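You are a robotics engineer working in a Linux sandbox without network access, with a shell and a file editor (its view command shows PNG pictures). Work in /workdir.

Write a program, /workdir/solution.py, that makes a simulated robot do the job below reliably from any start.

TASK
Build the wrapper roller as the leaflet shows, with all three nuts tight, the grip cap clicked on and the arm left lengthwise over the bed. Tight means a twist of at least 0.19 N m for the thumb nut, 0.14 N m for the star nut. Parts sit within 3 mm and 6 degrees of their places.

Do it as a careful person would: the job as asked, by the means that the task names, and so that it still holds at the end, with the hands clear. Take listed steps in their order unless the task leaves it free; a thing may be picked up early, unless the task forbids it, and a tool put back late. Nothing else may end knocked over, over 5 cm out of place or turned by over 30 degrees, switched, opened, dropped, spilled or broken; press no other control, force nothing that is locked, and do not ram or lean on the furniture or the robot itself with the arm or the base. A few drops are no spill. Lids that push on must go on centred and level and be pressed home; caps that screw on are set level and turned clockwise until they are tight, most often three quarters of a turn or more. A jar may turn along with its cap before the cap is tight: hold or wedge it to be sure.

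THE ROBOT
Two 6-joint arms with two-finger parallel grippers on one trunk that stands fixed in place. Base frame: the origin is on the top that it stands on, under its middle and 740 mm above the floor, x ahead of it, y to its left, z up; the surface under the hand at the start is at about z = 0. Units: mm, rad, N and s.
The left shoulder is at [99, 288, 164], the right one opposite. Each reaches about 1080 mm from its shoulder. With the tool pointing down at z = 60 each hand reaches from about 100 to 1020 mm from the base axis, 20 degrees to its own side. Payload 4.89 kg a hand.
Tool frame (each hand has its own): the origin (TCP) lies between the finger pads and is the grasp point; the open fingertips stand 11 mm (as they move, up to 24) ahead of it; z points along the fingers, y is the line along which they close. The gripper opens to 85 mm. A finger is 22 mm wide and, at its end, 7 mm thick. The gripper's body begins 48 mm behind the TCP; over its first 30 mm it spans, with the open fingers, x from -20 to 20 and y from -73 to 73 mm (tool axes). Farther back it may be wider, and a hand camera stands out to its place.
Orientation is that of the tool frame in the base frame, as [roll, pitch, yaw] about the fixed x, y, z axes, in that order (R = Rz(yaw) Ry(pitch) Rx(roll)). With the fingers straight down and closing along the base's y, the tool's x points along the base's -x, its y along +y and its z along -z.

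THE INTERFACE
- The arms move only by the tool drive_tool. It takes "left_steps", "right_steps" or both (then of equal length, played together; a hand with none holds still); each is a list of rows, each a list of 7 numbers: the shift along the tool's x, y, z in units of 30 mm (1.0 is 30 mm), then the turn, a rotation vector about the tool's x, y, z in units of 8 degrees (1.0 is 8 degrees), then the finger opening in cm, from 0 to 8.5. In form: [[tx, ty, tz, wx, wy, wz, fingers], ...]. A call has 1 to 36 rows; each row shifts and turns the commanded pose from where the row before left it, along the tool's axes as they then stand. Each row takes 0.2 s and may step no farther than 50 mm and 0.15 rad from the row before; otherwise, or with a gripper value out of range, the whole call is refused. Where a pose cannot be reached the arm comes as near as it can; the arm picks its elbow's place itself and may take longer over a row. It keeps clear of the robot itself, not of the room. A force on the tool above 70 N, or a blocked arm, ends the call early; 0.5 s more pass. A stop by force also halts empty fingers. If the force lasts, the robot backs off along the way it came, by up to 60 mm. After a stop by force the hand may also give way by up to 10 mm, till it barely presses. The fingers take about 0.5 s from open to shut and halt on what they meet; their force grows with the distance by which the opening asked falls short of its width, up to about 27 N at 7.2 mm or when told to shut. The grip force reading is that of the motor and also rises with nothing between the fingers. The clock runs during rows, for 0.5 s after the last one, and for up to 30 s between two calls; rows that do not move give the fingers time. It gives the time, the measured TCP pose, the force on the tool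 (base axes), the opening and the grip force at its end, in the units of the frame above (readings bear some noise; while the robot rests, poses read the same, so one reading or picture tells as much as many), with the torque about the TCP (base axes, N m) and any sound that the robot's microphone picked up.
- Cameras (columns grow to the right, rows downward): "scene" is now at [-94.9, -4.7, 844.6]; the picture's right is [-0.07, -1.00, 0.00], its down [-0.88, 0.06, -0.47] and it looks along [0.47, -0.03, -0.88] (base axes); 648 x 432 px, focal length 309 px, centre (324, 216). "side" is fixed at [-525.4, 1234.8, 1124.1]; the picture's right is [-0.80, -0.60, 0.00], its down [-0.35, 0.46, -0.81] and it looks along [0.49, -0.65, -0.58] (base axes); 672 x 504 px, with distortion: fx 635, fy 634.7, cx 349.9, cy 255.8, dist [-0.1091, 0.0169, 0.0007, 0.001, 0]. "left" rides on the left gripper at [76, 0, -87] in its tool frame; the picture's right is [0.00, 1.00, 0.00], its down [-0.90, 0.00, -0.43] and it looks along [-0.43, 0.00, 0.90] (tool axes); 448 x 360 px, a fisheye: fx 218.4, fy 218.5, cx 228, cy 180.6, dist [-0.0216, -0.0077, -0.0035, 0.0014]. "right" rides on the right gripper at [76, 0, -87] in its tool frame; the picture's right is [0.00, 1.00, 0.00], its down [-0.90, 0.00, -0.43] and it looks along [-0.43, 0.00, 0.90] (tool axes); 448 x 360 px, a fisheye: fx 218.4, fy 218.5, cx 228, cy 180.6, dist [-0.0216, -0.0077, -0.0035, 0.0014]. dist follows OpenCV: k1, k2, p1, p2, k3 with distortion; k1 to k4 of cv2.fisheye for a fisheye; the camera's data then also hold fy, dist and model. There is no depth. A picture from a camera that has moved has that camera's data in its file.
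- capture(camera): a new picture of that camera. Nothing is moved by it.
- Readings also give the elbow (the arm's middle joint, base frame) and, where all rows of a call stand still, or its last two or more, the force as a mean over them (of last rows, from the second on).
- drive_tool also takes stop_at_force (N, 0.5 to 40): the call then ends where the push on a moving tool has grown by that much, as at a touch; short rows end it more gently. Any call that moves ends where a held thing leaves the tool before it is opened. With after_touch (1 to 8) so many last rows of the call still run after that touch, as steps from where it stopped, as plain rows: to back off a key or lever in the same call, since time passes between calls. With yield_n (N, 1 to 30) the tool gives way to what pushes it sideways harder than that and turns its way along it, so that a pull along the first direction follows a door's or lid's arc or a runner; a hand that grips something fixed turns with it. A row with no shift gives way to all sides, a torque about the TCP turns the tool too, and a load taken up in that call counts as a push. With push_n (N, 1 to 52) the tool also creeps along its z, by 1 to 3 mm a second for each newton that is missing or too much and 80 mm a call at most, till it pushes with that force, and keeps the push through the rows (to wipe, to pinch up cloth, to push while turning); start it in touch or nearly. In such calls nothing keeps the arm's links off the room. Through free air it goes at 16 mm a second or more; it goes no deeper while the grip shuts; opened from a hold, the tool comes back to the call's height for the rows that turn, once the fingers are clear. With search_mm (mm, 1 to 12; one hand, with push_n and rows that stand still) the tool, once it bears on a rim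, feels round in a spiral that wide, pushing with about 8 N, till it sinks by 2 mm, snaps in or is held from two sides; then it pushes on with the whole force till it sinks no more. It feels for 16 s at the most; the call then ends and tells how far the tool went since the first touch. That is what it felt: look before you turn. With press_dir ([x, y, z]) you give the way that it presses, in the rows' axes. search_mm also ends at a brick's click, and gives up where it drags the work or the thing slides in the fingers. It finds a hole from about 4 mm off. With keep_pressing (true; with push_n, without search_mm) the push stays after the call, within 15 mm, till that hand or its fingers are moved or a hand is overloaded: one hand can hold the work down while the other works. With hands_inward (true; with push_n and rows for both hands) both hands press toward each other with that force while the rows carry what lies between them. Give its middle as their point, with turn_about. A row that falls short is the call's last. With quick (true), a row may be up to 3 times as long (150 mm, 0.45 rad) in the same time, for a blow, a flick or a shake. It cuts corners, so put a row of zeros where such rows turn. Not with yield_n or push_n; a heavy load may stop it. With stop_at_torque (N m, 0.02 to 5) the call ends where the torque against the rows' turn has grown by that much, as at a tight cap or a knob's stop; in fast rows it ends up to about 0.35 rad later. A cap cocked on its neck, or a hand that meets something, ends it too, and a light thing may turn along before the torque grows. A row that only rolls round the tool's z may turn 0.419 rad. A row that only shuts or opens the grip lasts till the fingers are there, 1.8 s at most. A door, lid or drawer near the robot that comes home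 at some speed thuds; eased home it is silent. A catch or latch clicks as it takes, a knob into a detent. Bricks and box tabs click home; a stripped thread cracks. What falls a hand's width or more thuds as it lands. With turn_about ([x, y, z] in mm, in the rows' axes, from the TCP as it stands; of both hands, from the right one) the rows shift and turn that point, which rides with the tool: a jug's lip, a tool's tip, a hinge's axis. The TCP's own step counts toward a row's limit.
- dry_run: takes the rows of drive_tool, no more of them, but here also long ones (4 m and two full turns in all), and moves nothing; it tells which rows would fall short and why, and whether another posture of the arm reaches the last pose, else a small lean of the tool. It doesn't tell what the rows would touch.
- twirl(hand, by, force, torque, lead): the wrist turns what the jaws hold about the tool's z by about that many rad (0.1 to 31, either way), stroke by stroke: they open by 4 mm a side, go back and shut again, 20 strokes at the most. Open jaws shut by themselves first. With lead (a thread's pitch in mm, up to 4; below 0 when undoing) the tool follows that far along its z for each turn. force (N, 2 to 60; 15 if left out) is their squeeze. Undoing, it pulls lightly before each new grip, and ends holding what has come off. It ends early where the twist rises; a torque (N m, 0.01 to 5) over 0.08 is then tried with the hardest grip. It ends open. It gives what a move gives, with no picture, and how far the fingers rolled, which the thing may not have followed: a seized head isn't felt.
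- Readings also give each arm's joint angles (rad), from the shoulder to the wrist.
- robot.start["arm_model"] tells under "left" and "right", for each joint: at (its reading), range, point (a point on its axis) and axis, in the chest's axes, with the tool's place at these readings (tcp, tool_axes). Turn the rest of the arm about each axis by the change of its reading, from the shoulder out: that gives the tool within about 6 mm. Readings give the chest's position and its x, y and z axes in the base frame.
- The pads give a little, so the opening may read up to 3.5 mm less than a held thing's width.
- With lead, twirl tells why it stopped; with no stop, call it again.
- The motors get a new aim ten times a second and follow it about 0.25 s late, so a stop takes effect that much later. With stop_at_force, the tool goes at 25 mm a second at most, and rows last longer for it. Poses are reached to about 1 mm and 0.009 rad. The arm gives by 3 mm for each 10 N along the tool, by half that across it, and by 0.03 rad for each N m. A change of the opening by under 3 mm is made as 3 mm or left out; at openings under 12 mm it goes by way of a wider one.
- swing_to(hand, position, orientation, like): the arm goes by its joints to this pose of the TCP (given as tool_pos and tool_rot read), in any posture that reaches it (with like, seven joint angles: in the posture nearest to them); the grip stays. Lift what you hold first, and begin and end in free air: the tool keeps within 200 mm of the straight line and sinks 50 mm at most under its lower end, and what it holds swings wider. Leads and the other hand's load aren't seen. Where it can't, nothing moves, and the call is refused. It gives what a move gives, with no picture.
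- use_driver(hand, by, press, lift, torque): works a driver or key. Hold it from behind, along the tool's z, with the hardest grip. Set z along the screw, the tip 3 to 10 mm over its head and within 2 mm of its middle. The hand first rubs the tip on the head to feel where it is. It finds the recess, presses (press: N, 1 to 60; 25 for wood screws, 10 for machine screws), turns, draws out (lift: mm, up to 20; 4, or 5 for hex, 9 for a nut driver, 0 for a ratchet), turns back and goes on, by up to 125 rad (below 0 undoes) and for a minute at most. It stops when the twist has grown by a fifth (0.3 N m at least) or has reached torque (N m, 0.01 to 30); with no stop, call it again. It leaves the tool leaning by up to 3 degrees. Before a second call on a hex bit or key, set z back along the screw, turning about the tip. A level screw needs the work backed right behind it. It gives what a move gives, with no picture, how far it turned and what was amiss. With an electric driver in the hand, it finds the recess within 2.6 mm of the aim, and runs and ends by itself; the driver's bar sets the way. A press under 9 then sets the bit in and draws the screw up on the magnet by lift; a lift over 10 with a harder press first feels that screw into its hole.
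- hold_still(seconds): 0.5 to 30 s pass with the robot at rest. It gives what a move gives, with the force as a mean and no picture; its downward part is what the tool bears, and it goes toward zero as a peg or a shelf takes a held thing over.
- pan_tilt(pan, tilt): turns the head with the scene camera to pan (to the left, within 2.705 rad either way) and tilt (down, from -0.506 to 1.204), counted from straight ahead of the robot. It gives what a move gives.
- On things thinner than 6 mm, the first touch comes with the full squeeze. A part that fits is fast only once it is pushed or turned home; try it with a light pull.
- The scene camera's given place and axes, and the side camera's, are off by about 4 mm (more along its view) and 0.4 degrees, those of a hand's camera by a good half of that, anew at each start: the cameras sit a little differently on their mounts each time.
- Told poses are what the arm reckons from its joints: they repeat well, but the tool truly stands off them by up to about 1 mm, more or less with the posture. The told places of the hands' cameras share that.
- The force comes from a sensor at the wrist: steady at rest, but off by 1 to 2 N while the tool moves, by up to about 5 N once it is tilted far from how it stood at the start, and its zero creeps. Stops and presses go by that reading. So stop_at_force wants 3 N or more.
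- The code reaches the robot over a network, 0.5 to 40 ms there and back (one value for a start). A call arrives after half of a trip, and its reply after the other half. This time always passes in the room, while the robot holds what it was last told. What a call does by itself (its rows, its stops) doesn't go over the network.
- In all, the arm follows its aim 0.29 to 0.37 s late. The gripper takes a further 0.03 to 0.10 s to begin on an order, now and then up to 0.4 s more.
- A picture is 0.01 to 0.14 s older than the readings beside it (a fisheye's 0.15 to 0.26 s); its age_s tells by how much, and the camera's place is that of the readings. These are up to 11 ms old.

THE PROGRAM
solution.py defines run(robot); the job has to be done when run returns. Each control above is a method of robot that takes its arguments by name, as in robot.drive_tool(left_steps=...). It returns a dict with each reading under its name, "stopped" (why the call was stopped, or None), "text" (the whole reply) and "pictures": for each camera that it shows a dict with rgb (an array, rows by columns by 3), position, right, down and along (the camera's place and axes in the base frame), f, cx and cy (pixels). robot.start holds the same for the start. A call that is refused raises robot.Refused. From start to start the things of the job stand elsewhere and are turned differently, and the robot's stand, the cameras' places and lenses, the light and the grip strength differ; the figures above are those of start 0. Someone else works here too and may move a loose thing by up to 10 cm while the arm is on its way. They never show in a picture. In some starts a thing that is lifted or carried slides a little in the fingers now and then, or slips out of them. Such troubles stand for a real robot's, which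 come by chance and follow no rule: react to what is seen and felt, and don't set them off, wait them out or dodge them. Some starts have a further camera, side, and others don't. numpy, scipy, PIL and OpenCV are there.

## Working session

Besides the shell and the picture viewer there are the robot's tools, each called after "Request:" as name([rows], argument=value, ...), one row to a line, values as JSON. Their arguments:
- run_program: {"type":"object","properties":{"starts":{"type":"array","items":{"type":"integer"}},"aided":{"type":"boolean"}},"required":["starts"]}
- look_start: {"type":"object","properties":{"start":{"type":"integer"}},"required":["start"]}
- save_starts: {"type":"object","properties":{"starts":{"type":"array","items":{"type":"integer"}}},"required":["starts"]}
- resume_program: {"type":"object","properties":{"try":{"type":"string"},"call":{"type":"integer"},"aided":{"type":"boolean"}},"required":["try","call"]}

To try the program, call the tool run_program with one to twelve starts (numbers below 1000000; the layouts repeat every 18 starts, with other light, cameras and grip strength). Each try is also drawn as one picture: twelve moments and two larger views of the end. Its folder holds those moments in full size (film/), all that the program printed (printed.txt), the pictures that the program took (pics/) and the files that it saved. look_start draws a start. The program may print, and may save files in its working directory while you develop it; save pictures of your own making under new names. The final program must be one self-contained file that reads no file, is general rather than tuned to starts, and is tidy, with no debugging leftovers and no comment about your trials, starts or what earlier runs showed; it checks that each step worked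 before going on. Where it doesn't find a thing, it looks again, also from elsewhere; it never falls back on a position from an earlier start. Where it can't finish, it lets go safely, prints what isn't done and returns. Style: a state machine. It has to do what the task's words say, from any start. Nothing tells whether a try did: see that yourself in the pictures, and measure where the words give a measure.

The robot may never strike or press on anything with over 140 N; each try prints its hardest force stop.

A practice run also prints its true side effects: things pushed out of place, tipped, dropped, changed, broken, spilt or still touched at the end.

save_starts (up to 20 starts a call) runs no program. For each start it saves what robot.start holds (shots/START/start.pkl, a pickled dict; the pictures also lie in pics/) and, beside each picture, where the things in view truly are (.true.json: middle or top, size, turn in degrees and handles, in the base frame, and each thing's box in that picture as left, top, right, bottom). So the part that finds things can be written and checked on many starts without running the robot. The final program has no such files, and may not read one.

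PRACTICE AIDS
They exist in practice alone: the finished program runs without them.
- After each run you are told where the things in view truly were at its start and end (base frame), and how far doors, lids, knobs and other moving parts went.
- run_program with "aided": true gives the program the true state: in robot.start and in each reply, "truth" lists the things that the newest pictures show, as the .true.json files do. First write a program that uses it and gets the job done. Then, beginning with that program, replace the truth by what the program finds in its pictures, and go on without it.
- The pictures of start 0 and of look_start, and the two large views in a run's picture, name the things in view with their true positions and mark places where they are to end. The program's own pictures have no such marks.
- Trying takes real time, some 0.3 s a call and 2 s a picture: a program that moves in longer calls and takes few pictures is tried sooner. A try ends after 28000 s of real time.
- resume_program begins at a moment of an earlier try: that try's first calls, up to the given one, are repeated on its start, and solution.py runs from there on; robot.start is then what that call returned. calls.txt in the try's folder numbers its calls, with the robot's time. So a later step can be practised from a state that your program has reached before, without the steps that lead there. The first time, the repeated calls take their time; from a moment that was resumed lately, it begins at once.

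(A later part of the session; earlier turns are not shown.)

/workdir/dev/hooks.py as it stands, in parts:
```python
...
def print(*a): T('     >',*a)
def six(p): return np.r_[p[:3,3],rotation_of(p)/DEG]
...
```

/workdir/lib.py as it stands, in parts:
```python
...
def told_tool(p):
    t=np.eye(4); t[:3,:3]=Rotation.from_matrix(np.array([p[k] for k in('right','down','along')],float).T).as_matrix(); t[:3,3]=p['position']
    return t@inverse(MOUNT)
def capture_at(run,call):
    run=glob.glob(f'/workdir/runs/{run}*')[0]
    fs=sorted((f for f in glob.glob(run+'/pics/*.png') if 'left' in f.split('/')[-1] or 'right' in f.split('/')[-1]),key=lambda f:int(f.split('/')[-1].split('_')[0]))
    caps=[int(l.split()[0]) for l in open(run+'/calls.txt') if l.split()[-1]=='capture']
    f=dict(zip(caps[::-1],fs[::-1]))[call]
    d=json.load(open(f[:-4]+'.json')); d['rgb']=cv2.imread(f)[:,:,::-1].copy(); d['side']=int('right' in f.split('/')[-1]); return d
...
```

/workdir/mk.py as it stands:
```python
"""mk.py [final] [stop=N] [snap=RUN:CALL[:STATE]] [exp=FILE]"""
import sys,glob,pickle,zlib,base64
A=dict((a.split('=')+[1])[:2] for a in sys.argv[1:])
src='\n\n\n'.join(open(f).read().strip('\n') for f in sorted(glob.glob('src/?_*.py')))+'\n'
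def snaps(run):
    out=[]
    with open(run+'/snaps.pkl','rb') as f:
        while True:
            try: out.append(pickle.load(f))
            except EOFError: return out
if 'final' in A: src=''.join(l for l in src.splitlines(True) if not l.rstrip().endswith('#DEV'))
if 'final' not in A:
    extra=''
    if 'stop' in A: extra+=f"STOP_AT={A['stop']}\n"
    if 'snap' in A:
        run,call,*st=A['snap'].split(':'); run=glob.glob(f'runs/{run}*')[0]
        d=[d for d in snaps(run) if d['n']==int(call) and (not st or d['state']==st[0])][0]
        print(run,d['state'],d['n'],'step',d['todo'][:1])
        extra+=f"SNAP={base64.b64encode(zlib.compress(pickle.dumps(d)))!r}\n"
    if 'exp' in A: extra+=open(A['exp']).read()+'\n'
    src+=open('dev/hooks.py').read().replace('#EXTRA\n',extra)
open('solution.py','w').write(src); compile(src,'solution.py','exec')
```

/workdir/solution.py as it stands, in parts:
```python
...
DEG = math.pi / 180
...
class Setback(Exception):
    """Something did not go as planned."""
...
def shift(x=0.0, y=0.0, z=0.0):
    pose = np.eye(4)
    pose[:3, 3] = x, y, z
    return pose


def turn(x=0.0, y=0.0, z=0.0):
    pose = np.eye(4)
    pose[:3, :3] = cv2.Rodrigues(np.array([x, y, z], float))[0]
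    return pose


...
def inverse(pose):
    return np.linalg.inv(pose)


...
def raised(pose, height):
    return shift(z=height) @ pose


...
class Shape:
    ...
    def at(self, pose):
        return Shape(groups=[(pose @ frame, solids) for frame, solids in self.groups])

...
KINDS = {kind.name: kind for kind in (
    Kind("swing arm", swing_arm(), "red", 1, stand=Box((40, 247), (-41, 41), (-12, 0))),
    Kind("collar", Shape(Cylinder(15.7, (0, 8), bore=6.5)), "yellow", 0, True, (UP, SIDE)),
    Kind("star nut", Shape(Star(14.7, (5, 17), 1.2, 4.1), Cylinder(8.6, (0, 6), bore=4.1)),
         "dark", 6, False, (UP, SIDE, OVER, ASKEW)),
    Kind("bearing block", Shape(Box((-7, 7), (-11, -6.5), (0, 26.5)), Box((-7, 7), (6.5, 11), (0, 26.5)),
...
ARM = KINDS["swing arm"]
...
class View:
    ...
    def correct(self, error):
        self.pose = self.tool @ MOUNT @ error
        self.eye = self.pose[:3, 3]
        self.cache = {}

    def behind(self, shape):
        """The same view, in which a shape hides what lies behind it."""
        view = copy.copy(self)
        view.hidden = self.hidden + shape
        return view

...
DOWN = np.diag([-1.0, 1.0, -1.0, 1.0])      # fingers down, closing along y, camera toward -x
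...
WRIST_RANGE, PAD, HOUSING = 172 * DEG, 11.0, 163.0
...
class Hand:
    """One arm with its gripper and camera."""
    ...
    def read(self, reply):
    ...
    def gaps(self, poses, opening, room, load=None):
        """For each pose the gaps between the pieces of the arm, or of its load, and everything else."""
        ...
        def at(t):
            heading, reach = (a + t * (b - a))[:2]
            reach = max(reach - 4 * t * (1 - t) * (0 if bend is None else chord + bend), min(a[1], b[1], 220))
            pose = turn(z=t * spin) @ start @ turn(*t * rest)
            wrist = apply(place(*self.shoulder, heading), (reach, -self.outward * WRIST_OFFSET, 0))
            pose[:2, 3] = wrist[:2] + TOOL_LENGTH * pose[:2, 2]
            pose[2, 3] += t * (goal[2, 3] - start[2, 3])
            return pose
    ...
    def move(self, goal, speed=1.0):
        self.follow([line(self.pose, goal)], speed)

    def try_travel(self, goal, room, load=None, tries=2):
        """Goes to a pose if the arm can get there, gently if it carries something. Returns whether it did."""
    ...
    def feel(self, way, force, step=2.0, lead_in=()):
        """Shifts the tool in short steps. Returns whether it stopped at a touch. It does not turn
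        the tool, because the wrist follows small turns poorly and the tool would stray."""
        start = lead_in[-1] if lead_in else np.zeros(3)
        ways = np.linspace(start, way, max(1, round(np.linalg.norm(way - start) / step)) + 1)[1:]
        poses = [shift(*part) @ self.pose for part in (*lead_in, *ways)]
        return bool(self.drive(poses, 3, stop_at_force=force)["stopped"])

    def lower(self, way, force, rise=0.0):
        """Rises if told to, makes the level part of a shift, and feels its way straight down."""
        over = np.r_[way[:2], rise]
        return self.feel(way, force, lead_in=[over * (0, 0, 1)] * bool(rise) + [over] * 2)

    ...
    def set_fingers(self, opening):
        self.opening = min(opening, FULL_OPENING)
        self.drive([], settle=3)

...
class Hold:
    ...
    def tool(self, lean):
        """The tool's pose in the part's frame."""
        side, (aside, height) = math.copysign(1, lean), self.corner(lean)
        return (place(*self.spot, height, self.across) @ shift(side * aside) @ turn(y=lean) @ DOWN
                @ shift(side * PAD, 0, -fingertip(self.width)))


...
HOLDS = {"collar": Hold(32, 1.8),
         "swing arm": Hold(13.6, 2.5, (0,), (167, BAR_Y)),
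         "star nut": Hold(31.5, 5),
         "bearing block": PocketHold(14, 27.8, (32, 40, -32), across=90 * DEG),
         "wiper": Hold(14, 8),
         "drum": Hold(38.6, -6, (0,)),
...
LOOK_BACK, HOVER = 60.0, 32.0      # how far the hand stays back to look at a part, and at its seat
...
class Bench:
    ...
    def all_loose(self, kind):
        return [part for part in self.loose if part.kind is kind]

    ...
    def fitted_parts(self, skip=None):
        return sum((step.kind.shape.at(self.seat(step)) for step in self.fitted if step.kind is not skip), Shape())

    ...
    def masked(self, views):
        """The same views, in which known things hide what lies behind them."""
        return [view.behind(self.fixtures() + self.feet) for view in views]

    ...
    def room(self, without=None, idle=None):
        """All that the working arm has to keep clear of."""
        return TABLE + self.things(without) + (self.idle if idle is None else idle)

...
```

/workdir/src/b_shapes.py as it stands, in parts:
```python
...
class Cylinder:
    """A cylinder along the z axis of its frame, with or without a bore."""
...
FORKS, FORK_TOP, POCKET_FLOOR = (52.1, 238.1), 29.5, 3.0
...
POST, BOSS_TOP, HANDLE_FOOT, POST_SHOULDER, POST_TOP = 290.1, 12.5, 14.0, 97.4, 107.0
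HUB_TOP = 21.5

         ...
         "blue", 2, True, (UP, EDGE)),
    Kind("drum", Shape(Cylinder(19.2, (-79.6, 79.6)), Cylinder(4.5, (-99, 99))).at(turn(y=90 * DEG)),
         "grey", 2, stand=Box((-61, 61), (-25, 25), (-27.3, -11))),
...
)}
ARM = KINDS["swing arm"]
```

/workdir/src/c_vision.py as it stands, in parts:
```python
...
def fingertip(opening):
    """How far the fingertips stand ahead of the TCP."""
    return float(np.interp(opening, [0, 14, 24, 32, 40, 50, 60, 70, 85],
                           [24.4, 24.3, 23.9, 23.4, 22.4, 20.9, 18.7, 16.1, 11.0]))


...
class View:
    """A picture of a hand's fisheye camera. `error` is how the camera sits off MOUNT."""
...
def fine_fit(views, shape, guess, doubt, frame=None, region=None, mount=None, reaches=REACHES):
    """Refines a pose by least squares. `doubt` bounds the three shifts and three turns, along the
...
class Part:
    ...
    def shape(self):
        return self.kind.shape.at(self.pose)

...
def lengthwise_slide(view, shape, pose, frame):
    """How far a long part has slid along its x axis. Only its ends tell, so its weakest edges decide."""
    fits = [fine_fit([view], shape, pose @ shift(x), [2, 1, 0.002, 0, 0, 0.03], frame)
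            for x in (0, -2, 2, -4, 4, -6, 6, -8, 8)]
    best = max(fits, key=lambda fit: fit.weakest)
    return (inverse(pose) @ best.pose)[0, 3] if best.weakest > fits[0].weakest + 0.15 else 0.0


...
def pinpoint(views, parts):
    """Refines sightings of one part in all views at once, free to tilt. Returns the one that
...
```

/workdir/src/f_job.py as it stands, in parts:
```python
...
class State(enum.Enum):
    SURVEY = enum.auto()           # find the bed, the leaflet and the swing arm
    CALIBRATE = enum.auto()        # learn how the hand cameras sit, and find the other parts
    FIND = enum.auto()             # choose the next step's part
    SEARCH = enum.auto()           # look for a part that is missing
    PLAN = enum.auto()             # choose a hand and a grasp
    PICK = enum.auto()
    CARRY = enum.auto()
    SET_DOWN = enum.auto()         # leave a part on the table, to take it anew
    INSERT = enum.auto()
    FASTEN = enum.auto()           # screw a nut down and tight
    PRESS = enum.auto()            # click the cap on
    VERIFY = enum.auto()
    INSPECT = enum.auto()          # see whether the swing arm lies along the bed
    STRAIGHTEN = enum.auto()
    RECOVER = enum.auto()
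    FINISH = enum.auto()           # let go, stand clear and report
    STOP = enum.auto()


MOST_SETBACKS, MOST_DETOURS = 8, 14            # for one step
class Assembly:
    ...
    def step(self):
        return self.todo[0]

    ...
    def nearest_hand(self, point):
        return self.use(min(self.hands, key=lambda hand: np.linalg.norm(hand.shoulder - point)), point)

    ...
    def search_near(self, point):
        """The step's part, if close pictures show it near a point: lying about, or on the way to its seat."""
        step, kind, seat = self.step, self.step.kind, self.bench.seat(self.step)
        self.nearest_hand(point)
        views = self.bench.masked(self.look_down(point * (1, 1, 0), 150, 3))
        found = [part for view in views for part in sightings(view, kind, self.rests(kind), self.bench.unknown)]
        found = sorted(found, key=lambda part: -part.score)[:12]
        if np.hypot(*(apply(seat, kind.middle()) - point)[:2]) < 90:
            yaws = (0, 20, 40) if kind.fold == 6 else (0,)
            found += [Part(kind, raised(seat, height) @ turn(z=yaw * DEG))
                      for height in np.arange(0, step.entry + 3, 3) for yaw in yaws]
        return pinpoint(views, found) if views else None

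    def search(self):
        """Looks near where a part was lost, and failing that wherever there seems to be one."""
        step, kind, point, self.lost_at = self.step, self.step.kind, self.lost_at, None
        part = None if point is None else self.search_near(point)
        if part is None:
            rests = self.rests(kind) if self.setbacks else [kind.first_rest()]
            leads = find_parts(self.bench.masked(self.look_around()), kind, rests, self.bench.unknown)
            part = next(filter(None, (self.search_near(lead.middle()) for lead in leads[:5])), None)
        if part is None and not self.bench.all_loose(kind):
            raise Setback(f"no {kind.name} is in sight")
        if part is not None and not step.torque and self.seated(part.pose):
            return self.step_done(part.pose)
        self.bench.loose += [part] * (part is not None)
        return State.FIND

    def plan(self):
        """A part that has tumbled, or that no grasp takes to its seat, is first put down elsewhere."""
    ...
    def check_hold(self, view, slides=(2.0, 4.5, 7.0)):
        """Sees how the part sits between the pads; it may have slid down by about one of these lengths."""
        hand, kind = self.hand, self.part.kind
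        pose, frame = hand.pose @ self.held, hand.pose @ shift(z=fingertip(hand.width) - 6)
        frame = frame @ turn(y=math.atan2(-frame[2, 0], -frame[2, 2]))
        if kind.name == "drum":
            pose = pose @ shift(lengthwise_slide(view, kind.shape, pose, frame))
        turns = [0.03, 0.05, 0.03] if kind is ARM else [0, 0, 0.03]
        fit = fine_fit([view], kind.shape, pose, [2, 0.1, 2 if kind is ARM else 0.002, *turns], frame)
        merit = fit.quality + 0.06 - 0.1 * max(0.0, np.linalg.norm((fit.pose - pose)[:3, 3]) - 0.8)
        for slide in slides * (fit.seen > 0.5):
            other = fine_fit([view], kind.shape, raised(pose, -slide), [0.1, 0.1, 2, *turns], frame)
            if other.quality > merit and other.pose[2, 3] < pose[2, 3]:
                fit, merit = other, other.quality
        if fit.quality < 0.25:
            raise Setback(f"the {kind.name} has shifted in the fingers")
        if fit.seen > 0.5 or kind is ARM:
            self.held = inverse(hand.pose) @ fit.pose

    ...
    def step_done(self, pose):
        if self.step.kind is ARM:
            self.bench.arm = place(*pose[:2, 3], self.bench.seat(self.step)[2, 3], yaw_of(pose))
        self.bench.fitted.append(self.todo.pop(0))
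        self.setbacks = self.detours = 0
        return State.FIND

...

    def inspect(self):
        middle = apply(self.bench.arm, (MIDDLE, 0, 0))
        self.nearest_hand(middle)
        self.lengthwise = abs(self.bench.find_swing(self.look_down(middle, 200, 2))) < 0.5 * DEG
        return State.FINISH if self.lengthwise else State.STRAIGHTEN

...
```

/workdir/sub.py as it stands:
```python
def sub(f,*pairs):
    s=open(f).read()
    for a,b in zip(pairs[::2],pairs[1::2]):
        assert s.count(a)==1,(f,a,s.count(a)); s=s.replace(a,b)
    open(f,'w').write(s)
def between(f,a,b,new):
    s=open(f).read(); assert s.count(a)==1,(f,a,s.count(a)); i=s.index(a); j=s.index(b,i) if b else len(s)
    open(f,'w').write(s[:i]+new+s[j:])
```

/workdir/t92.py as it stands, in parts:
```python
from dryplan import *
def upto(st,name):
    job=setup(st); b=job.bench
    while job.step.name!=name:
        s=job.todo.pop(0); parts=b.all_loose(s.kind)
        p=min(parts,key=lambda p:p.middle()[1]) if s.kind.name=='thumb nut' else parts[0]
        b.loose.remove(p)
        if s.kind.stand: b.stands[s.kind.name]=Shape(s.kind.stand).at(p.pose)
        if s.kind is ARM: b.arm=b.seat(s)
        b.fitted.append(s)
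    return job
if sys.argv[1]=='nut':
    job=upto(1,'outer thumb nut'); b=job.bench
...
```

```bash
cd /workdir; python3 - <<'E'
exec(open('sub.py').read())
sub('src/c_vision.py','''    fits = [fine_fit([view], shape, pose @ shift(x), [2, 1, 0.002, 0, 0, 0.03], frame)
''','''    centred = fine_fit([view], shape, pose, [0.002, 2, 0.002, 0, 0, 0.01], frame, reaches=(7, 5, 3, 2)).pose
    fits = [fine_fit([view], shape, centred @ shift(x), [2, 1, 0.002, 0, 0, 0.03], frame)
''')
E
cat > t93.py <<'E'
from lib import *
k=KINDS['drum']; g=HOLDS['drum'].tool(0)
R=[('041_start115',288,(293,296,303)),('041_start124',310,(315,318))]+[(r,a,(b,)) for r,a,b in (('040_start100',328,333),('040_start101',280,285),('040_start102',291,296),('040_start103',278,283),('040_start104',375,380),('040_start105',278,283),('040_start92',293,297),('041_start111',326,330),('041_start122',383,388),('041_start109',301,306))]
for run,c0,cs in R:
    def V(c): p=capture_at(run,c); return View(p,told_tool(p),38,np.eye(4))
    v=V(c0); F=lambda v:v.tool@shift(z=fingertip(38)-6); pose=v.tool@inverse(g)
    pose=pose@shift(lengthwise_slide(v,k.shape,pose,F(v))); held=inverse(v.tool)@fine_fit([v],k.shape,pose,[2,1,.002,0,0,.03],F(v)).pose
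    W=[V(c) for c in cs]
    print(run,[[round(float(lengthwise_slide(w,k.shape,w.tool@held@shift(dx,dy),F(w))),1) for dx,dy in ((0,0),(0,1),(0,-1),(4,0),(-4,0))] for w in W])
E
export OMP_NUM_THREADS=1; python3 t93.py; python3 mk.py final; awk 'length>120' solution.py | wc -l
```

```text
041_start115 [[4.3, 4.3, 4.3, 0.0, 8.3], [5.1, 5.1, 5.1, 0.0, 9.1], [4.7, 4.7, 4.7, 0.0, 8.7]]
041_start124 [[2.8, 2.8, 2.8, 0.0, 6.8], [0.0, 0.0, 0.0, 0.0, 0.0]]
040_start100 [[0.0, 0.0, 0.0, -4.0, 0.0]]
040_start101 [[0.0, 0.0, 0.0, -3.1, 4.9]]
040_start102 [[0.0, 0.0, 0.0, -4.0, 4.0]]
040_start103 [[0.0, 0.0, 0.0, -4.0, 0.0]]
040_start104 [[0.0, 0.0, 0.0, -4.0, 4.0]]
040_start105 [[0.0, 0.0, 0.0, -5.2, 2.8]]
040_start92 [[0.0, 0.0, 0.0, -3.9, 4.1]]
041_start111 [[0.0, 0.0, 0.0, -3.1, 4.9]]
041_start122 [[0.0, 0.0, 0.0, -4.0, 4.0]]
041_start109 [[0.0, 0.0, 0.0, -3.9, 4.1]]
0
```

```bash
cd /workdir; python3 - <<'E'
exec(open('sub.py').read())
sub('src/c_vision.py','fits[0].weakest + 0.15','fits[0].weakest + 0.07')
sub('src/b_shapes.py','HUB_TOP = 21.5','HUB_TOP, DRUM_END = 21.5, 79.6')
sub('src/b_shapes.py','Cylinder(19.2, (-79.6, 79.6))','Cylinder(19.2, (-DRUM_END, DRUM_END))')
sub('src/b_shapes.py','ARM = KINDS["swing arm"]','ARM, DRUM = KINDS["swing arm"], KINDS["drum"]')
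sub('src/f_job.py','if kind.name == "drum":','if kind is DRUM:')
sub('src/f_job.py','''    VERIFY = enum.auto()
''','''    VERIFY = enum.auto()
    NUDGE = enum.auto()            # push in a drum that rides on a fork
''')
sub('src/f_job.py','''            return self.step_done(part.pose)
        self.bench.loose +=''','''            return self.step_done(part.pose)
        if part is not None and kind is DRUM and self.riding_end(part.pose) and self.setbacks < MOST_SETBACKS:
            self.part = part
            return State.NUDGE
        self.bench.loose +=''')
sub('src/f_job.py','''    def inspect(self):
''','''    def riding_end(self, pose):
        """Which end of a drum that lies between the forks is up on one of them: 1, -1, or 0 for neither."""
        off = inverse(self.bench.seat(self.step)) @ pose
        between = np.linalg.norm(off[:3, 3]) < 16 and abs(off[1, 0]) < 3 * DEG
        return np.sign(off[2, 0] * off[0, 0]) * (between and abs(off[2, 0]) > 1.5 * DEG)

    def nudge(self):
        """The shut fingertips come down over the fork and push the drum's high end off it."""
        seat, end, stroke = self.bench.seat(self.step), self.riding_end(self.part.pose), 9.5
        start = seat @ shift(end * (DRUM_END + PAD + stroke), 0, FORK_TOP + 5 - self.step.seat[2, 3] + fingertip(0))
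        self.lost_at, self.setbacks = seat[:3, 3], self.setbacks + 1
        hand = self.nearest_hand(start[:3, 3])
        hand.set_fingers(0)
        for tool in (start @ DOWN, start @ turn(z=math.pi) @ DOWN):
            if hand.try_travel(raised(tool, HOVER), self.bench.room() + self.part.shape()):
                if not hand.lower((tool - hand.pose)[:3, 3], 5):
                    hand.feel(-end * stroke * seat[:3, 0], 10)
                hand.move(raised(hand.pose, LOOK_BACK), 0.5)
                return State.FIND
        raise Setback("no hand can reach the end of the drum")

    def inspect(self):
''')
E
cat > t94.py <<'E'
import sys; sys.argv[1:]=[]
from dryplan import *
src=open('t92.py').read(); exec(src[src.index('def upto'):src.index("if sys.argv")])
def drive(self,poses,settle=2,**o):
    if poses: self.pose=poses[-1]; print('  drive',self.side,self.pose[:3,3].round(1),'gap',round(self.gaps([self.pose],0,job.bench.room())[0].min(),1))
    self.width=self.opening; return dict(stopped=None)
Hand.drive=drive
for st,run,cs in ((7,'041_start115',(322,325,328)),(16,'041_start124',(335,338,341))):
    job=upto(st,'drum'); b=job.bench; b.loose.remove(b.all_loose(DRUM)[0]); seat=b.seat(job.step)
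    views=b.masked([View(p,told_tool(p),85,np.eye(4)) for p in (capture_at(run,c) for c in cs)])
    part=pinpoint(views,[Part(DRUM,raised(seat,h)) for h in np.arange(0,job.step.entry+3,3)])
    print(run,six(inverse(seat)@part.pose),job.riding_end(part.pose),seat[:3,3])
    job.part=part; print(job.nudge())
E
export OMP_NUM_THREADS=1; (python3 t93.py > /tmp/s.txt 2>&1 &); timeout 40 python3 t94.py; cat /tmp/s.txt; python3 mk.py final; awk 'length>120' solution.py | wc -l; grep -c DEV solution.py
```

```text
0
0
Traceback (most recent call last):
  File "/workdir/t94.py", line 12, in <module>
    print(run,six(inverse(seat)@part.pose),job.riding_end(part.pose),seat[:3,3])
                                ^^^^^^^^^
AttributeError: 'NoneType' object has no attribute 'pose'
```

```bash
cd /workdir; python3 - <<'E'
exec(open('sub.py').read())
sub('src/f_job.py','''                      for height in np.arange(0, step.entry + 3, 3) for yaw in yaws]
''','''                      for height in np.arange(0, step.entry + 3, 3) for yaw in yaws]
            found += [Part(kind, seat @ shift(5 * end, 0, 7.5) @ turn(y=-4.5 * DEG * end))
                      for end in (1, -1) if kind is DRUM]
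''')
s=open('t94.py').read()
s=s.replace("""    part=pinpoint(views,[Part(DRUM,raised(seat,h)) for h in np.arange(0,job.step.entry+3,3)])
""","""    allv=[View(p,told_tool(p),85,np.eye(4)) for p in (capture_at(run,c) for c in cs)]
    f,m=fine_fit([v.behind(b.fitted_parts(skip=ARM)+DRUM.shape.at(seat)) for v in allv],ARM.shape,b.arm,[3,3,.5,0,0,.03],mount=np.eye(4),reaches=(5,4,3,2,1.5,1.2))
    b.arm=f.pose; seat=b.seat(job.step)
    for v in allv: v.correct(m)
    views=b.masked(allv); print('armq',round(f.quality,2),six(m))
    H=[Part(DRUM,raised(seat,h)) for h in (0,6,9)]+[Part(DRUM, seat @ shift(5 * end, 0, 7.5) @ turn(y=-4.5 * DEG * end)) for end in (1,-1)]
    for h in H:
        q=pinpoint(views,[h]); print('  ',None if q is None else six(inverse(seat)@q.pose))
    part=pinpoint(views,H) or H[-1]
""")
open('t94.py','w').write(s)
E
export OMP_NUM_THREADS=1; timeout 40 python3 t94.py; cat /tmp/s.txt; python3 mk.py final; awk 'length>120' solution.py | wc -l
```

```text
armq 0.7 [ 1.68  2.15  2.03 -0.08  0.12  0.04]
   [-4.95  0.32  7.94  0.01  4.05 -0.53]
   [-4.95  0.31  8.03  0.01  4.07 -0.51]
   [-4.95  0.3   8.07  0.01  4.1  -0.51]
   [-4.94  0.31  8.04  0.03  4.08 -0.51]
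   [-5.   0.   7.5  0.   4.5  0. ]
041_start115 [-4.95  0.3   8.07  0.01  4.1  -0.51] -1.0 [414.76 -50.17  30.11]
  drive left [414.6  49.9  76.9] gap 5.0
  drive left [414.6  40.4  76.9] gap 5.2
State.FIND
armq 0.65 [ 0.61 -0.12  1.74 -0.32  0.11  0.1 ]
   [-4.81  0.78  8.03  0.05  4.34  0.03]
   [-4.81  0.77  8.11  0.05  4.35  0.04]
   [-4.81  0.77  8.16  0.05  4.37  0.05]
   [-4.8   0.77  8.13  0.05  4.36  0.04]
   [-5.01  0.8   7.5   0.    4.5  -0.  ]
041_start124 [-4.81  0.77  8.16  0.05  4.37  0.05] -1.0 [401.53 -48.25  30.15]
  drive left [402.8  51.8  76.9] gap 5.0
  drive left [402.6  42.3  76.9] gap 5.2
State.FIND
041_start115 [[4.3, 4.3, 4.3, 0.0, 8.3], [5.1, 5.1, 5.1, 0.0, 9.1], [4.7, 4.7, 4.7, 0.0, 8.7]]
041_start124 [[2.8, 2.8, 2.8, 0.0, 6.8], [0.0, 0.0, 0.0, 0.0, 5.4]]
040_start100 [[0.0, 0.0, 0.0, -4.0, 4.0]]
040_start101 [[0.0, 0.0, 0.0, -3.1, 4.9]]
040_start102 [[0.0, 0.0, 0.0, -4.0, 4.0]]
040_start103 [[0.0, 0.0, 0.0, -4.0, 0.0]]
040_start104 [[0.0, 0.0, 0.0, -4.0, 4.0]]
040_start105 [[0.0, 0.0, 0.0, -5.2, 2.8]]
040_start92 [[0.0, 0.0, 0.0, -3.9, 4.1]]
041_start111 [[0.0, 0.0, 0.0, -4.0, 4.0]]
041_start122 [[0.0, 0.0, 0.0, -4.0, 4.0]]
041_start109 [[0.0, 0.0, 0.0, -3.9, 4.1]]
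0
```

```bash
cd /workdir; python3 - <<'E'
exec(open('sub.py').read())
sub('src/f_job.py','''            found += [Part(kind, seat @ shift(5 * end, 0, 7.5) @ turn(y=-4.5 * DEG * end))
                      for end in (1, -1) if kind is DRUM]
''','')
E
python3 mk.py final; cp solution.py final_042.py; diff final_040.py solution.py | grep '^[<>]' | cut -c1-130; python3 -c "import solution; print('ok')"
```

```text
< HUB_TOP = 21.5
> HUB_TOP, DRUM_END = 21.5, 79.6
<     Kind("drum", Shape(Cylinder(19.2, (-79.6, 79.6)), Cylinder(4.5, (-99, 99))).at(turn(y=90 * DEG)),
>     Kind("drum", Shape(Cylinder(19.2, (-DRUM_END, DRUM_END)), Cylinder(4.5, (-99, 99))).at(turn(y=90 * DEG)),
< ARM = KINDS["swing arm"]
> ARM, DRUM = KINDS["swing arm"], KINDS["drum"]
> def lengthwise_slide(view, shape, pose, frame):
>     """How far a long part has slid along its x axis. Only its ends tell, so its weakest edges decide."""
>     centred = fine_fit([view], shape, pose, [0.002, 2, 0.002, 0, 0, 0.01], frame, reaches=(7, 5, 3, 2)).pose
>     fits = [fine_fit([view], shape, centred @ shift(x), [2, 1, 0.002, 0, 0, 0.03], frame)
>             for x in (0, -2, 2, -4, 4, -6, 6, -8, 8)]
>     best = max(fits, key=lambda fit: fit.weakest)
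>     return (inverse(pose) @ best.pose)[0, 3] if best.weakest > fits[0].weakest + 0.07 else 0.0
> 
> 
>     cost: float = 0.0              # as much as so many degrees of lean
<         holds += [(inverse(rest), Hold(width, max(1.8, middle[2] - 8), spot=middle[:2], across=across * DEG))
<                   for width, across in ((size[1], 0), (size[0], 90)) if width < 40]
>         end = (size[:2] / 2 - 14) * (size[:2] > 100)           # a long part may be taken by either end, too
>         holds += [(inverse(rest), Hold(width, max(1.8, middle[2] - 8), spot=middle[:2] + side * end,
>                                        across=across * DEG, cost=20 * abs(side)))
>                   for width, across in ((size[1], 0), (size[0], 90)) if width < 40
>                   for side in (0, *(1, -1) * bool(end.any()))]
<     return [(abs(lean - 2), hold.width, frame @ hold.tool(lean * DEG)) for frame, hold in holds
>     return [(hold.cost + abs(lean - 2), hold.width, frame @ hold.tool(lean * DEG)) for frame, hold in holds
>     NUDGE = enum.auto()            # push in a drum that rides on a fork
>         if part is not None and kind is DRUM and self.riding_end(part.pose) and self.setbacks < MOST_SETBACKS:
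>             self.part = part
>             return State.NUDGE
<         self.lost_at = part.middle()
>         self.lost_at, self.setbacks = part.middle(), self.setbacks + 2
<         for there in itertools.islice(hand.routes(hand.pose, stops[0], self.width + SPARE, room), 3):
>         opening = max(self.width + SPARE, hand.width)          # the fingers only narrow on the way
>         for there in itertools.islice(hand.routes(hand.pose, stops[0], opening, self.bench.room()), 3):
>         if kind is DRUM:
>             pose = pose @ shift(lengthwise_slide(view, kind.shape, pose, frame))
> 
>     def riding_end(self, pose):
>         """Which end of a drum that lies between the forks is up on one of them: 1, -1, or 0 for neither."""
>         off = inverse(self.bench.seat(self.step)) @ pose
>         between = np.linalg.norm(off[:3, 3]) < 16 and abs(off[1, 0]) < 3 * DEG
>         return np.sign(off[2, 0] * off[0, 0]) * (between and abs(off[2, 0]) > 1.5 * DEG)
> 
>     def nudge(self):
>         """The shut fingertips come down over the fork and push the drum's high end off it."""
>         seat, end, stroke = self.bench.seat(self.step), self.riding_end(self.part.pose), 9.5
>         start = seat @ shift(end * (DRUM_END + PAD + stroke), 0, FORK_TOP + 5 - self.step.seat[2, 3] + fingertip(0))
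>         self.lost_at, self.setbacks = seat[:3, 3], self.setbacks + 1
>         hand = self.nearest_hand(start[:3, 3])
>         hand.set_fingers(0)
>         for tool in (start @ DOWN, start @ turn(z=math.pi) @ DOWN):
>             if hand.try_travel(raised(tool, HOVER), self.bench.room() + self.part.shape()):
>                 if not hand.lower((tool - hand.pose)[:3, 3], 5):
>                     hand.feel(-end * stroke * seat[:3, 0], 10)
>                 hand.move(raised(hand.pose, LOOK_BACK), 0.5)
>                 return State.FIND
>         raise Setback("no hand can reach the end of the drum")
ok
```

Request:
run_program(starts=[127,130,133,142,126,131,136,143])

```text
start 127: the program ran to its end; ended at 1773 s after 998 calls; force stops 0; side effects: none; picture: runs/042_start127/film.png
truly, at the start (base frame, mm): roller bed middle [365.0, -122.0, 30.0], turned -86.0 degrees; swing arm middle [213.0, -161.0, 61.0], turned -90.0 degrees; brass collar middle [416.0, 218.0, 4.0], turned -31.0 degrees; brass collar middle [243.0, 164.0, 4.0], turned -163.0 degrees; brass collar middle [417.0, 150.0, 4.0], turned 119.0 degrees; bearing block middle [364.0, 170.0, 13.0], turned 127.0 degrees; bearing cover middle [481.0, 148.0, 5.0], turned 19.0 degrees; bearing block middle [82.0, 19.0, 13.0], turned 110.0 degrees; bearing cover middle [263.0, 237.0, 5.0], turned -119.0 degrees; dough wiper middle [120.0, -95.0, 13.0], turned 105.0 degrees; steel drum middle [493.0, -490.0, 27.0], turned 12.0 degrees; wooden grip middle [322.0, 348.0, 38.0], turned -172.0 degrees; thumb nut middle [286.0, -419.0, 8.0], turned 130.0 degrees; thumb nut middle [253.0, -512.0, 8.0], turned -113.0 degrees; star nut middle [313.0, -603.0, 9.0], turned 83.0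 degrees; grip cap middle [143.0, 198.0, 8.0], turned 159.0 degrees
truly, at the end (base frame, mm): roller bed middle [335.0, -293.0, 30.0], turned -88.0 degrees; swing arm middle [307.0, -283.0, 68.0], turned -100.0 degrees; brass collar middle [329.0, -138.0, 14.0], turned -65.0 degrees; brass collar middle [329.0, -139.0, 44.0], turned 160.0 degrees; brass collar middle [279.0, -425.0, 36.0], turned -1.0 degrees; bearing block middle [321.0, -191.0, 34.0], turned 80.0 degrees; bearing cover middle [288.0, -374.0, 53.0], turned -100.0 degrees; bearing block middle [288.0, -373.0, 34.0], turned 80.0 degrees; bearing cover middle [320.0, -191.0, 53.0], turned 80.0 degrees; dough wiper middle [334.0, -287.0, 45.0], turned 80.0 degrees; steel drum middle [305.0, -282.0, 30.0], turned -10.0 degrees; wooden grip middle [322.0, 348.0, 38.0], turned -172.0 degrees; thumb nut middle [310.0, -377.0, 66.0], turned -38.0 degrees; thumb nut middle [342.0, -194.0, 65.0], turned 3.0 degrees; star nut middle [329.0, -139.0, 57.0], turned -123.0 degrees; grip cap middle [143.0, 198.0, 8.0], turned 159.0 degrees
CARRY: something has slipped out of the left hand
CARRY: something has slipped out of the right hand
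PICK: the thumb nut is no longer where it was
PICK: the fingers met something on the way to the thumb nut
PICK: the fingers met something on the way to the thumb nut
INSERT: the seat of the outer thumb nut is not where it was
PLAN: no hand can take the grip
SEARCH: no grip is in sight
SEARCH: no grip is in sight
SEARCH: no grip is in sight
SEARCH: no grip is in sight
SEARCH: no grip is in sight
SEARCH: no grip is in sight
Not done: grip, grip cap, swing arm along the bed

start 130: the program ran to its end; ended at 1180 s after 570 calls; force stops 0; side effects: none; picture: runs/042_start130/film.png
truly, at the start (base frame, mm): roller bed middle [365.0, 76.0, 30.0], turned -92.0 degrees; swing arm middle [169.0, 100.0, 61.0], turned -96.0 degrees; brass collar middle [333.0, 571.0, 4.0], turned -61.0 degrees; brass collar middle [342.0, 482.0, 4.0], turned 109.0 degrees; brass collar middle [199.0, 303.0, 4.0], turned 168.0 degrees; bearing block middle [422.0, 313.0, 13.0], turned -28.0 degrees; bearing cover middle [569.0, 450.0, 5.0], turned 154.0 degrees; bearing block middle [404.0, 488.0, 13.0], turned 24.0 degrees; bearing cover middle [274.0, 552.0, 5.0], turned 160.0 degrees; dough wiper middle [117.0, -234.0, 13.0], turned 104.0 degrees; steel drum middle [461.0, -244.0, 27.0], turned 11.0 degrees; wooden grip middle [318.0, 318.0, 38.0], turned 115.0 degrees; thumb nut middle [306.0, -152.0, 8.0], turned -121.0 degrees; thumb nut middle [366.0, -219.0, 8.0], turned 83.0 degrees; star nut middle [313.0, -394.0, 9.0], turned -111.0 degrees; grip cap middle [269.0, 388.0, 8.0], turned 5.0 degrees
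truly, at the end (base frame, mm): roller bed middle [365.0, 76.0, 30.0], turned -92.0 degrees; swing arm middle [369.0, 84.0, 68.0], turned -92.0 degrees; brass collar middle [370.0, 230.0, 44.0], turned -169.0 degrees; brass collar middle [362.0, -60.0, 36.0], turned 6.0 degrees; brass collar middle [370.0, 231.0, 14.0], turned -149.0 degrees; bearing block middle [369.0, 178.0, 34.0], turned -92.0 degrees; bearing cover middle [363.0, -8.0, 53.0], turned 88.0 degrees; bearing block middle [364.0, -8.0, 34.0], turned -92.0 degrees; bearing cover middle [368.0, 179.0, 53.0], turned 88.0 degrees; dough wiper middle [396.0, 84.0, 45.0], turned 88.0 degrees; steel drum middle [367.0, 85.0, 30.0], turned -2.0 degrees; wooden grip middle [361.0, -60.0, 78.0], turned 68.0 degrees; thumb nut middle [385.0, -9.0, 66.0], turned -45.0 degrees; thumb nut middle [390.0, 177.0, 65.0], turned 166.0 degrees; star nut middle [370.0, 231.0, 57.0], turned 0.0 degrees; grip cap middle [362.0, -60.0, 124.0], turned -27.0 degrees
The wrapper roller is built.

start 133: the program ran to its end; ended at 1263 s after 665 calls; force stops 0; side effects: none; picture: runs/042_start133/film.png
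truly, at the start (base frame, mm): roller bed middle [415.0, -60.0, 30.0], turned -90.0 degrees; swing arm middle [221.0, -71.0, 61.0], turned -75.0 degrees; brass collar middle [341.0, 302.0, 4.0], turned -173.0 degrees; brass collar middle [345.0, 418.0, 4.0], turned -34.0 degrees; brass collar middle [445.0, 360.0, 4.0], turned -105.0 degrees; bearing block middle [184.0, 129.0, 13.0], turned 46.0 degrees; bearing cover middle [548.0, 253.0, 5.0], turned -37.0 degrees; bearing block middle [491.0, 371.0, 13.0], turned 171.0 degrees; bearing cover middle [474.0, 170.0, 5.0], turned 65.0 degrees; dough wiper middle [210.0, -419.0, 13.0], turned -96.0 degrees; steel drum middle [495.0, -392.0, 27.0], turned 7.0 degrees; wooden grip middle [417.0, 250.0, 38.0], turned -171.0 degrees; thumb nut middle [358.0, -288.0, 8.0], turned 113.0 degrees; thumb nut middle [281.0, -311.0, 8.0], turned 149.0 degrees; star nut middle [364.0, -531.0, 9.0], turned -112.0 degrees; grip cap middle [250.0, 187.0, 8.0], turned 92.0 degrees
truly, at the end (base frame, mm): roller bed middle [415.0, -60.0, 30.0], turned -90.0 degrees; swing arm middle [419.0, -51.0, 68.0], turned -90.0 degrees; brass collar middle [415.0, 95.0, 44.0], turned 172.0 degrees; brass collar middle [416.0, -195.0, 36.0], turned -66.0 degrees; brass collar middle [415.0, 95.0, 14.0], turned -142.0 degrees; bearing block middle [416.0, -144.0, 34.0], turned -90.0 degrees; bearing cover middle [416.0, -144.0, 53.0], turned -90.0 degrees; bearing block middle [416.0, 43.0, 34.0], turned 90.0 degrees; bearing cover middle [416.0, 43.0, 53.0], turned -90.0 degrees; dough wiper middle [446.0, -51.0, 45.0], turned -90.0 degrees; steel drum middle [416.0, -50.0, 30.0], turned 0.0 degrees; wooden grip middle [415.0, -196.0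, 78.0], turned 146.0 degrees; thumb nut middle [437.0, 43.0, 65.0], turned 178.0 degrees; thumb nut middle [438.0, -143.0, 66.0], turned -150.0 degrees; star nut middle [415.0, 95.0, 57.0], turned 0.0 degrees; grip cap middle [416.0, -195.0, 124.0], turned 48.0 degrees
The wrapper roller is built.

start 142: the program ran to its end; ended at 1188 s after 573 calls; force stops 0; side effects: none; picture: runs/042_start142/film.png
truly, at the start (base frame, mm): roller bed middle [401.0, -59.0, 30.0], turned -91.0 degrees; swing arm middle [219.0, -75.0, 61.0], turned -96.0 degrees; brass collar middle [522.0, 221.0, 4.0], turned -5.0 degrees; brass collar middle [46.0, 96.0, 4.0], turned 157.0 degrees; brass collar middle [305.0, 199.0, 4.0], turned -166.0 degrees; bearing block middle [138.0, 81.0, 13.0], turned 74.0 degrees; bearing cover middle [473.0, 410.0, 5.0], turned -67.0 degrees; bearing block middle [422.0, 225.0, 13.0], turned 103.0 degrees; bearing cover middle [237.0, 268.0, 5.0], turned -132.0 degrees; dough wiper middle [206.0, -312.0, 13.0], turned -34.0 degrees; steel drum middle [509.0, -413.0, 27.0], turned -11.0 degrees; wooden grip middle [344.0, 272.0, 38.0], turned 151.0 degrees; thumb nut middle [326.0, -302.0, 8.0], turned -138.0 degrees; thumb nut middle [431.0, -388.0, 8.0], turned -92.0 degrees; star nut middle [268.0, -422.0, 9.0], turned -120.0 degrees; grip cap middle [296.0, 388.0, 8.0], turned 172.0 degrees
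truly, at the end (base frame, mm): roller bed middle [401.0, -59.0, 30.0], turned -91.0 degrees; swing arm middle [404.0, -50.0, 68.0], turned -90.0 degrees; brass collar middle [401.0, -194.0, 36.0], turned -111.0 degrees; brass collar middle [403.0, 96.0, 14.0], turned -144.0 degrees; brass collar middle [402.0, 96.0, 44.0], turned 126.0 degrees; bearing block middle [401.0, -142.0, 34.0], turned 90.0 degrees; bearing cover middle [400.0, -142.0, 53.0], turned -90.0 degrees; bearing block middle [402.0, 44.0, 34.0], turned 90.0 degrees; bearing cover middle [402.0, 44.0, 53.0], turned -91.0 degrees; dough wiper middle [432.0, -50.0, 45.0], turned 90.0 degrees; steel drum middle [403.0, -50.0, 30.0], turned 0.0 degrees; wooden grip middle [400.0, -194.0, 78.0], turned 115.0 degrees; thumb nut middle [424.0, 44.0, 65.0], turned -44.0 degrees; thumb nut middle [423.0, -142.0, 66.0], turned 2.0 degrees; star nut middle [402.0, 96.0, 57.0], turned 1.0 degrees; grip cap middle [401.0, -194.0, 124.0], turned 127.0 degrees
The wrapper roller is built.

start 126: the program ran to its end; ended at 1273 s after 632 calls; force stops 0; side effects: none; picture: runs/042_start126/film.png
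truly, at the start (base frame, mm): roller bed middle [408.0, 29.0, 30.0], turned -86.0 degrees; swing arm middle [216.0, 24.0, 61.0], turned -92.0 degrees; brass collar middle [325.0, 274.0, 4.0], turned -171.0 degrees; brass collar middle [490.0, 347.0, 4.0], turned -50.0 degrees; brass collar middle [417.0, 462.0, 4.0], turned 170.0 degrees; bearing block middle [261.0, 300.0, 13.0], turned -173.0 degrees; bearing cover middle [317.0, 399.0, 5.0], turned 28.0 degrees; bearing block middle [549.0, 383.0, 13.0], turned -51.0 degrees; bearing cover middle [256.0, 466.0, 5.0], turned -112.0 degrees; dough wiper middle [289.0, -455.0, 13.0], turned -11.0 degrees; steel drum middle [471.0, -303.0, 27.0], turned 15.0 degrees; wooden grip middle [426.0, 394.0, 38.0], turned 149.0 degrees; thumb nut middle [251.0, -264.0, 8.0], turned 74.0 degrees; thumb nut middle [378.0, -307.0, 8.0], turned 61.0 degrees; star nut middle [183.0, -291.0, 9.0], turned -158.0 degrees; grip cap middle [235.0, 394.0, 8.0], turned 74.0 degrees
truly, at the end (base frame, mm): roller bed middle [408.0, 29.0, 30.0], turned -86.0 degrees; swing arm middle [410.0, 38.0, 68.0], turned -86.0 degrees; brass collar middle [397.0, 183.0, 14.0], turned -169.0 degrees; brass collar middle [418.0, -106.0, 36.0], turned -105.0 degrees; brass collar middle [397.0, 184.0, 44.0], turned 69.0 degrees; bearing block middle [401.0, 132.0, 34.0], turned -86.0 degrees; bearing cover middle [414.0, -54.0, 53.0], turned -86.0 degrees; bearing block middle [415.0, -54.0, 34.0], turned 94.0 degrees; bearing cover middle [401.0, 131.0, 53.0], turned 93.0 degrees; dough wiper middle [438.0, 41.0, 45.0], turned 94.0 degrees; steel drum middle [408.0, 38.0, 30.0], turned 4.0 degrees; wooden grip middle [417.0, -106.0, 78.0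], turned 86.0 degrees; thumb nut middle [436.0, -52.0, 66.0], turned 138.0 degrees; thumb nut middle [423.0, 133.0, 65.0], turned 170.0 degrees; star nut middle [397.0, 183.0, 57.0], turned -56.0 degrees; grip cap middle [418.0, -106.0, 124.0], turned 33.0 degrees
The wrapper roller is built.

start 131: the program ran to its end; ended at 1420 s after 805 calls; force stops 0; side effects: none; picture: runs/042_start131/film.png
truly, at the start (base frame, mm): roller bed middle [411.0, -18.0, 30.0], turned -87.0 degrees; swing arm middle [263.0, -61.0, 61.0], turned -90.0 degrees; brass collar middle [435.0, 257.0, 4.0], turned -63.0 degrees; brass collar middle [595.0, 244.0, 4.0], turned 72.0 degrees; brass collar middle [599.0, 315.0, 4.0], turned 24.0 degrees; bearing block middle [193.0, -72.0, 13.0], turned -159.0 degrees; bearing cover middle [164.0, 107.0, 5.0], turned 120.0 degrees; bearing block middle [187.0, 165.0, 13.0], turned 90.0 degrees; bearing cover middle [341.0, 247.0, 5.0], turned -107.0 degrees; dough wiper middle [205.0, -328.0, 13.0], turned 92.0 degrees; steel drum middle [474.0, -423.0, 27.0], turned 15.0 degrees; wooden grip middle [403.0, 430.0, 38.0], turned -148.0 degrees; thumb nut middle [334.0, -302.0, 8.0], turned -62.0 degrees; thumb nut middle [408.0, -280.0, 8.0], turned 57.0 degrees; star nut middle [374.0, -424.0, 9.0], turned -36.0 degrees; grip cap middle [331.0, 372.0, 8.0], turned -90.0 degrees
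truly, at the end (base frame, mm): roller bed middle [411.0, -18.0, 30.0], turned -87.0 degrees; swing arm middle [414.0, -10.0, 68.0], turned -87.0 degrees; brass collar middle [404.0, 137.0, 14.0], turned -96.0 degrees; brass collar middle [418.0, -154.0, 36.0], turned -39.0 degrees; brass collar middle [403.0, 136.0, 44.0], turned -4.0 degrees; bearing block middle [407.0, 84.0, 34.0], turned -87.0 degrees; bearing cover middle [406.0, 84.0, 53.0], turned 93.0 degrees; bearing block middle [416.0, -101.0, 34.0], turned 93.0 degrees; bearing cover middle [415.0, -101.0, 53.0], turned 93.0 degrees; dough wiper middle [441.0, -8.0, 45.0], turned 93.0 degrees; steel drum middle [412.0, -9.0, 30.0], turned 3.0 degrees; wooden grip middle [417.0, -154.0, 78.0], turned 132.0 degrees; thumb nut middle [437.0, -101.0, 66.0], turned 2.0 degrees; thumb nut middle [428.0, 85.0, 65.0], turned 143.0 degrees; star nut middle [404.0, 137.0, 57.0], turned 120.0 degrees; grip cap middle [418.0, -154.0, 124.0], turned -147.0 degrees
PICK: the fingers closed to 0 mm on the star nut
PICK: something has slipped out of the right hand
SEARCH: the right arm did not get there
PICK: something has slipped out of the right hand
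CARRY: something has slipped out of the right hand
The wrapper roller is built.

start 136: the program ran to its end; ended at 1512 s after 797 calls; force stops 0; side effects: none; picture: runs/042_start136/film.png
truly, at the start (base frame, mm): roller bed middle [414.0, 46.0, 30.0], turned -84.0 degrees; swing arm middle [252.0, 84.0, 61.0], turned -85.0 degrees; brass collar middle [401.0, 308.0, 4.0], turned -104.0 degrees; brass collar middle [206.0, 381.0, 4.0], turned -138.0 degrees; brass collar middle [549.0, 375.0, 4.0], turned -73.0 degrees; bearing block middle [305.0, 498.0, 13.0], turned 166.0 degrees; bearing cover middle [225.0, 289.0, 5.0], turned -127.0 degrees; bearing block middle [424.0, 359.0, 13.0], turned -70.0 degrees; bearing cover middle [552.0, 473.0, 5.0], turned -89.0 degrees; dough wiper middle [231.0, -384.0, 13.0], turned 4.0 degrees; steel drum middle [479.0, -329.0, 27.0], turned -1.0 degrees; wooden grip middle [359.0, 363.0, 38.0], turned -157.0 degrees; thumb nut middle [372.0, -206.0, 8.0], turned -3.0 degrees; thumb nut middle [405.0, -264.0, 8.0], turned 18.0 degrees; star nut middle [323.0, -264.0, 9.0], turned 179.0 degrees; grip cap middle [355.0, 449.0, 8.0], turned -23.0 degrees
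truly, at the end (base frame, mm): roller bed middle [414.0, 45.0, 30.0], turned -84.0 degrees; swing arm middle [416.0, 55.0, 68.0], turned -84.0 degrees; brass collar middle [398.0, 200.0, 14.0], turned -54.0 degrees; brass collar middle [429.0, -89.0, 36.0], turned 170.0 degrees; brass collar middle [398.0, 199.0, 44.0], turned -112.0 degrees; bearing block middle [404.0, 148.0, 34.0], turned 96.0 degrees; bearing cover middle [403.0, 148.0, 53.0], turned -84.0 degrees; bearing block middle [423.0, -37.0, 34.0], turned -84.0 degrees; bearing cover middle [423.0, -37.0, 53.0], turned 94.0 degrees; dough wiper middle [443.0, 58.0, 45.0], turned 96.0 degrees; steel drum middle [414.0, 56.0, 30.0], turned 6.0 degrees; wooden grip middle [428.0, -89.0, 78.0], turned 166.0 degrees; thumb nut middle [445.0, -35.0, 66.0], turned 48.0 degrees; thumb nut middle [426.0, 150.0, 65.0], turned 119.0 degrees; star nut middle [398.0, 200.0, 57.0], turned -108.0 degrees; grip cap middle [428.0, -89.0, 124.0], turned -95.0 degrees
CARRY: something has slipped out of the left hand
CARRY: something has slipped out of the left hand
CARRY: something has slipped out of the right hand
PICK: the fingers closed to 52 mm on the cover
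INSERT: the outer cover stuck 9 mm above its seat
The wrapper roller is built.

start 143: the program ran to its end; ended at 1175 s after 572 calls; force stops 0; side effects: none; picture: runs/042_start143/film.png
truly, at the start (base frame, mm): roller bed middle [413.0, 34.0, 30.0], turned -94.0 degrees; swing arm middle [236.0, 33.0, 61.0], turned -86.0 degrees; brass collar middle [500.0, 382.0, 4.0], turned 2.0 degrees; brass collar middle [133.0, 299.0, 4.0], turned -112.0 degrees; brass collar middle [172.0, 235.0, 4.0], turned 164.0 degrees; bearing block middle [510.0, 279.0, 13.0], turned 142.0 degrees; bearing cover middle [341.0, 486.0, 5.0], turned -17.0 degrees; bearing block middle [338.0, 408.0, 13.0], turned -9.0 degrees; bearing cover middle [524.0, 332.0, 5.0], turned -109.0 degrees; dough wiper middle [102.0, -263.0, 13.0], turned 26.0 degrees; steel drum middle [547.0, -304.0, 27.0], turned -20.0 degrees; wooden grip middle [235.0, 510.0, 38.0], turned 158.0 degrees; thumb nut middle [266.0, -165.0, 8.0], turned -77.0 degrees; thumb nut middle [410.0, -200.0, 8.0], turned -113.0 degrees; star nut middle [490.0, -454.0, 9.0], turned -92.0 degrees; grip cap middle [414.0, 325.0, 8.0], turned 27.0 degrees
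truly, at the end (base frame, mm): roller bed middle [413.0, 34.0, 30.0], turned -94.0 degrees; swing arm middle [416.0, 43.0, 68.0], turned -95.0 degrees; brass collar middle [425.0, 189.0, 44.0], turned -79.0 degrees; brass collar middle [402.0, -100.0, 36.0], turned -118.0 degrees; brass collar middle [425.0, 188.0, 14.0], turned -177.0 degrees; bearing block middle [421.0, 138.0, 34.0], turned 85.0 degrees; bearing cover middle [406.0, -48.0, 53.0], turned -94.0 degrees; bearing block middle [406.0, -48.0, 34.0], turned -95.0 degrees; bearing cover middle [421.0, 138.0, 53.0], turned 86.0 degrees; dough wiper middle [444.0, 42.0, 45.0], turned 86.0 degrees; steel drum middle [414.0, 45.0, 30.0], turned -5.0 degrees; wooden grip middle [402.0, -100.0, 78.0], turned 48.0 degrees; thumb nut middle [428.0, -50.0, 66.0], turned -9.0 degrees; thumb nut middle [443.0, 136.0, 65.0], turned -66.0 degrees; star nut middle [425.0, 189.0, 57.0], turned 60.0 degrees; grip cap middle [402.0, -100.0, 124.0], turned -20.0 degrees
The wrapper roller is built.
```

```bash
cd /workdir; cmp solution.py final_042.py && echo same; cat runs/042_start127/printed.txt; ls runs/042_start127/film; grep capture runs/042_start127/calls.txt | awk '$2>780 && $2<1300{printf "%s@%s ",$1,$2}'
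```

```text
same
CARRY: something has slipped out of the left hand
CARRY: something has slipped out of the right hand
PICK: the thumb nut is no longer where it was
PICK: the fingers met something on the way to the thumb nut
PICK: the fingers met something on the way to the thumb nut
INSERT: the seat of the outer thumb nut is not where it was
PLAN: no hand can take the grip
SEARCH: no grip is in sight
SEARCH: no grip is in sight
SEARCH: no grip is in sight
SEARCH: no grip is in sight
SEARCH: no grip is in sight
SEARCH: no grip is in sight
Not done: grip, grip cap, swing arm along the bed
00_0s.png
01_54s.png
02_99s.png
03_175s.png
04_278s.png
05_393s.png
06_613s.png
07_802s.png
08_995s.png
09_1232s.png
10_1444s.png
11_1773s.png
431@845.4 439@863.8 448@884.5 451@888.7 454@895.3 459@908.0 462@911.2 465@914.4 470@922.5 473@925.7 476@928.9 479@940.4 486@944.9 491@951.7 496@963.9 504@973.9 509@978.2 514@985.0 548@1008.8 556@1018.7 559@1022.9 562@1029.5 567@1037.8 571@1043.8 584@1063.9 588@1069.7 593@1082.8 606@1109.9 609@1114.9 612@1120.1 615@1123.3 618@1126.5 621@1129.7 626@1136.8 629@1142.0 632@1146.2 635@1150.2 638@1153.3 641@1156.5 646@1167.7 650@1173.5 654@1182.2 
```

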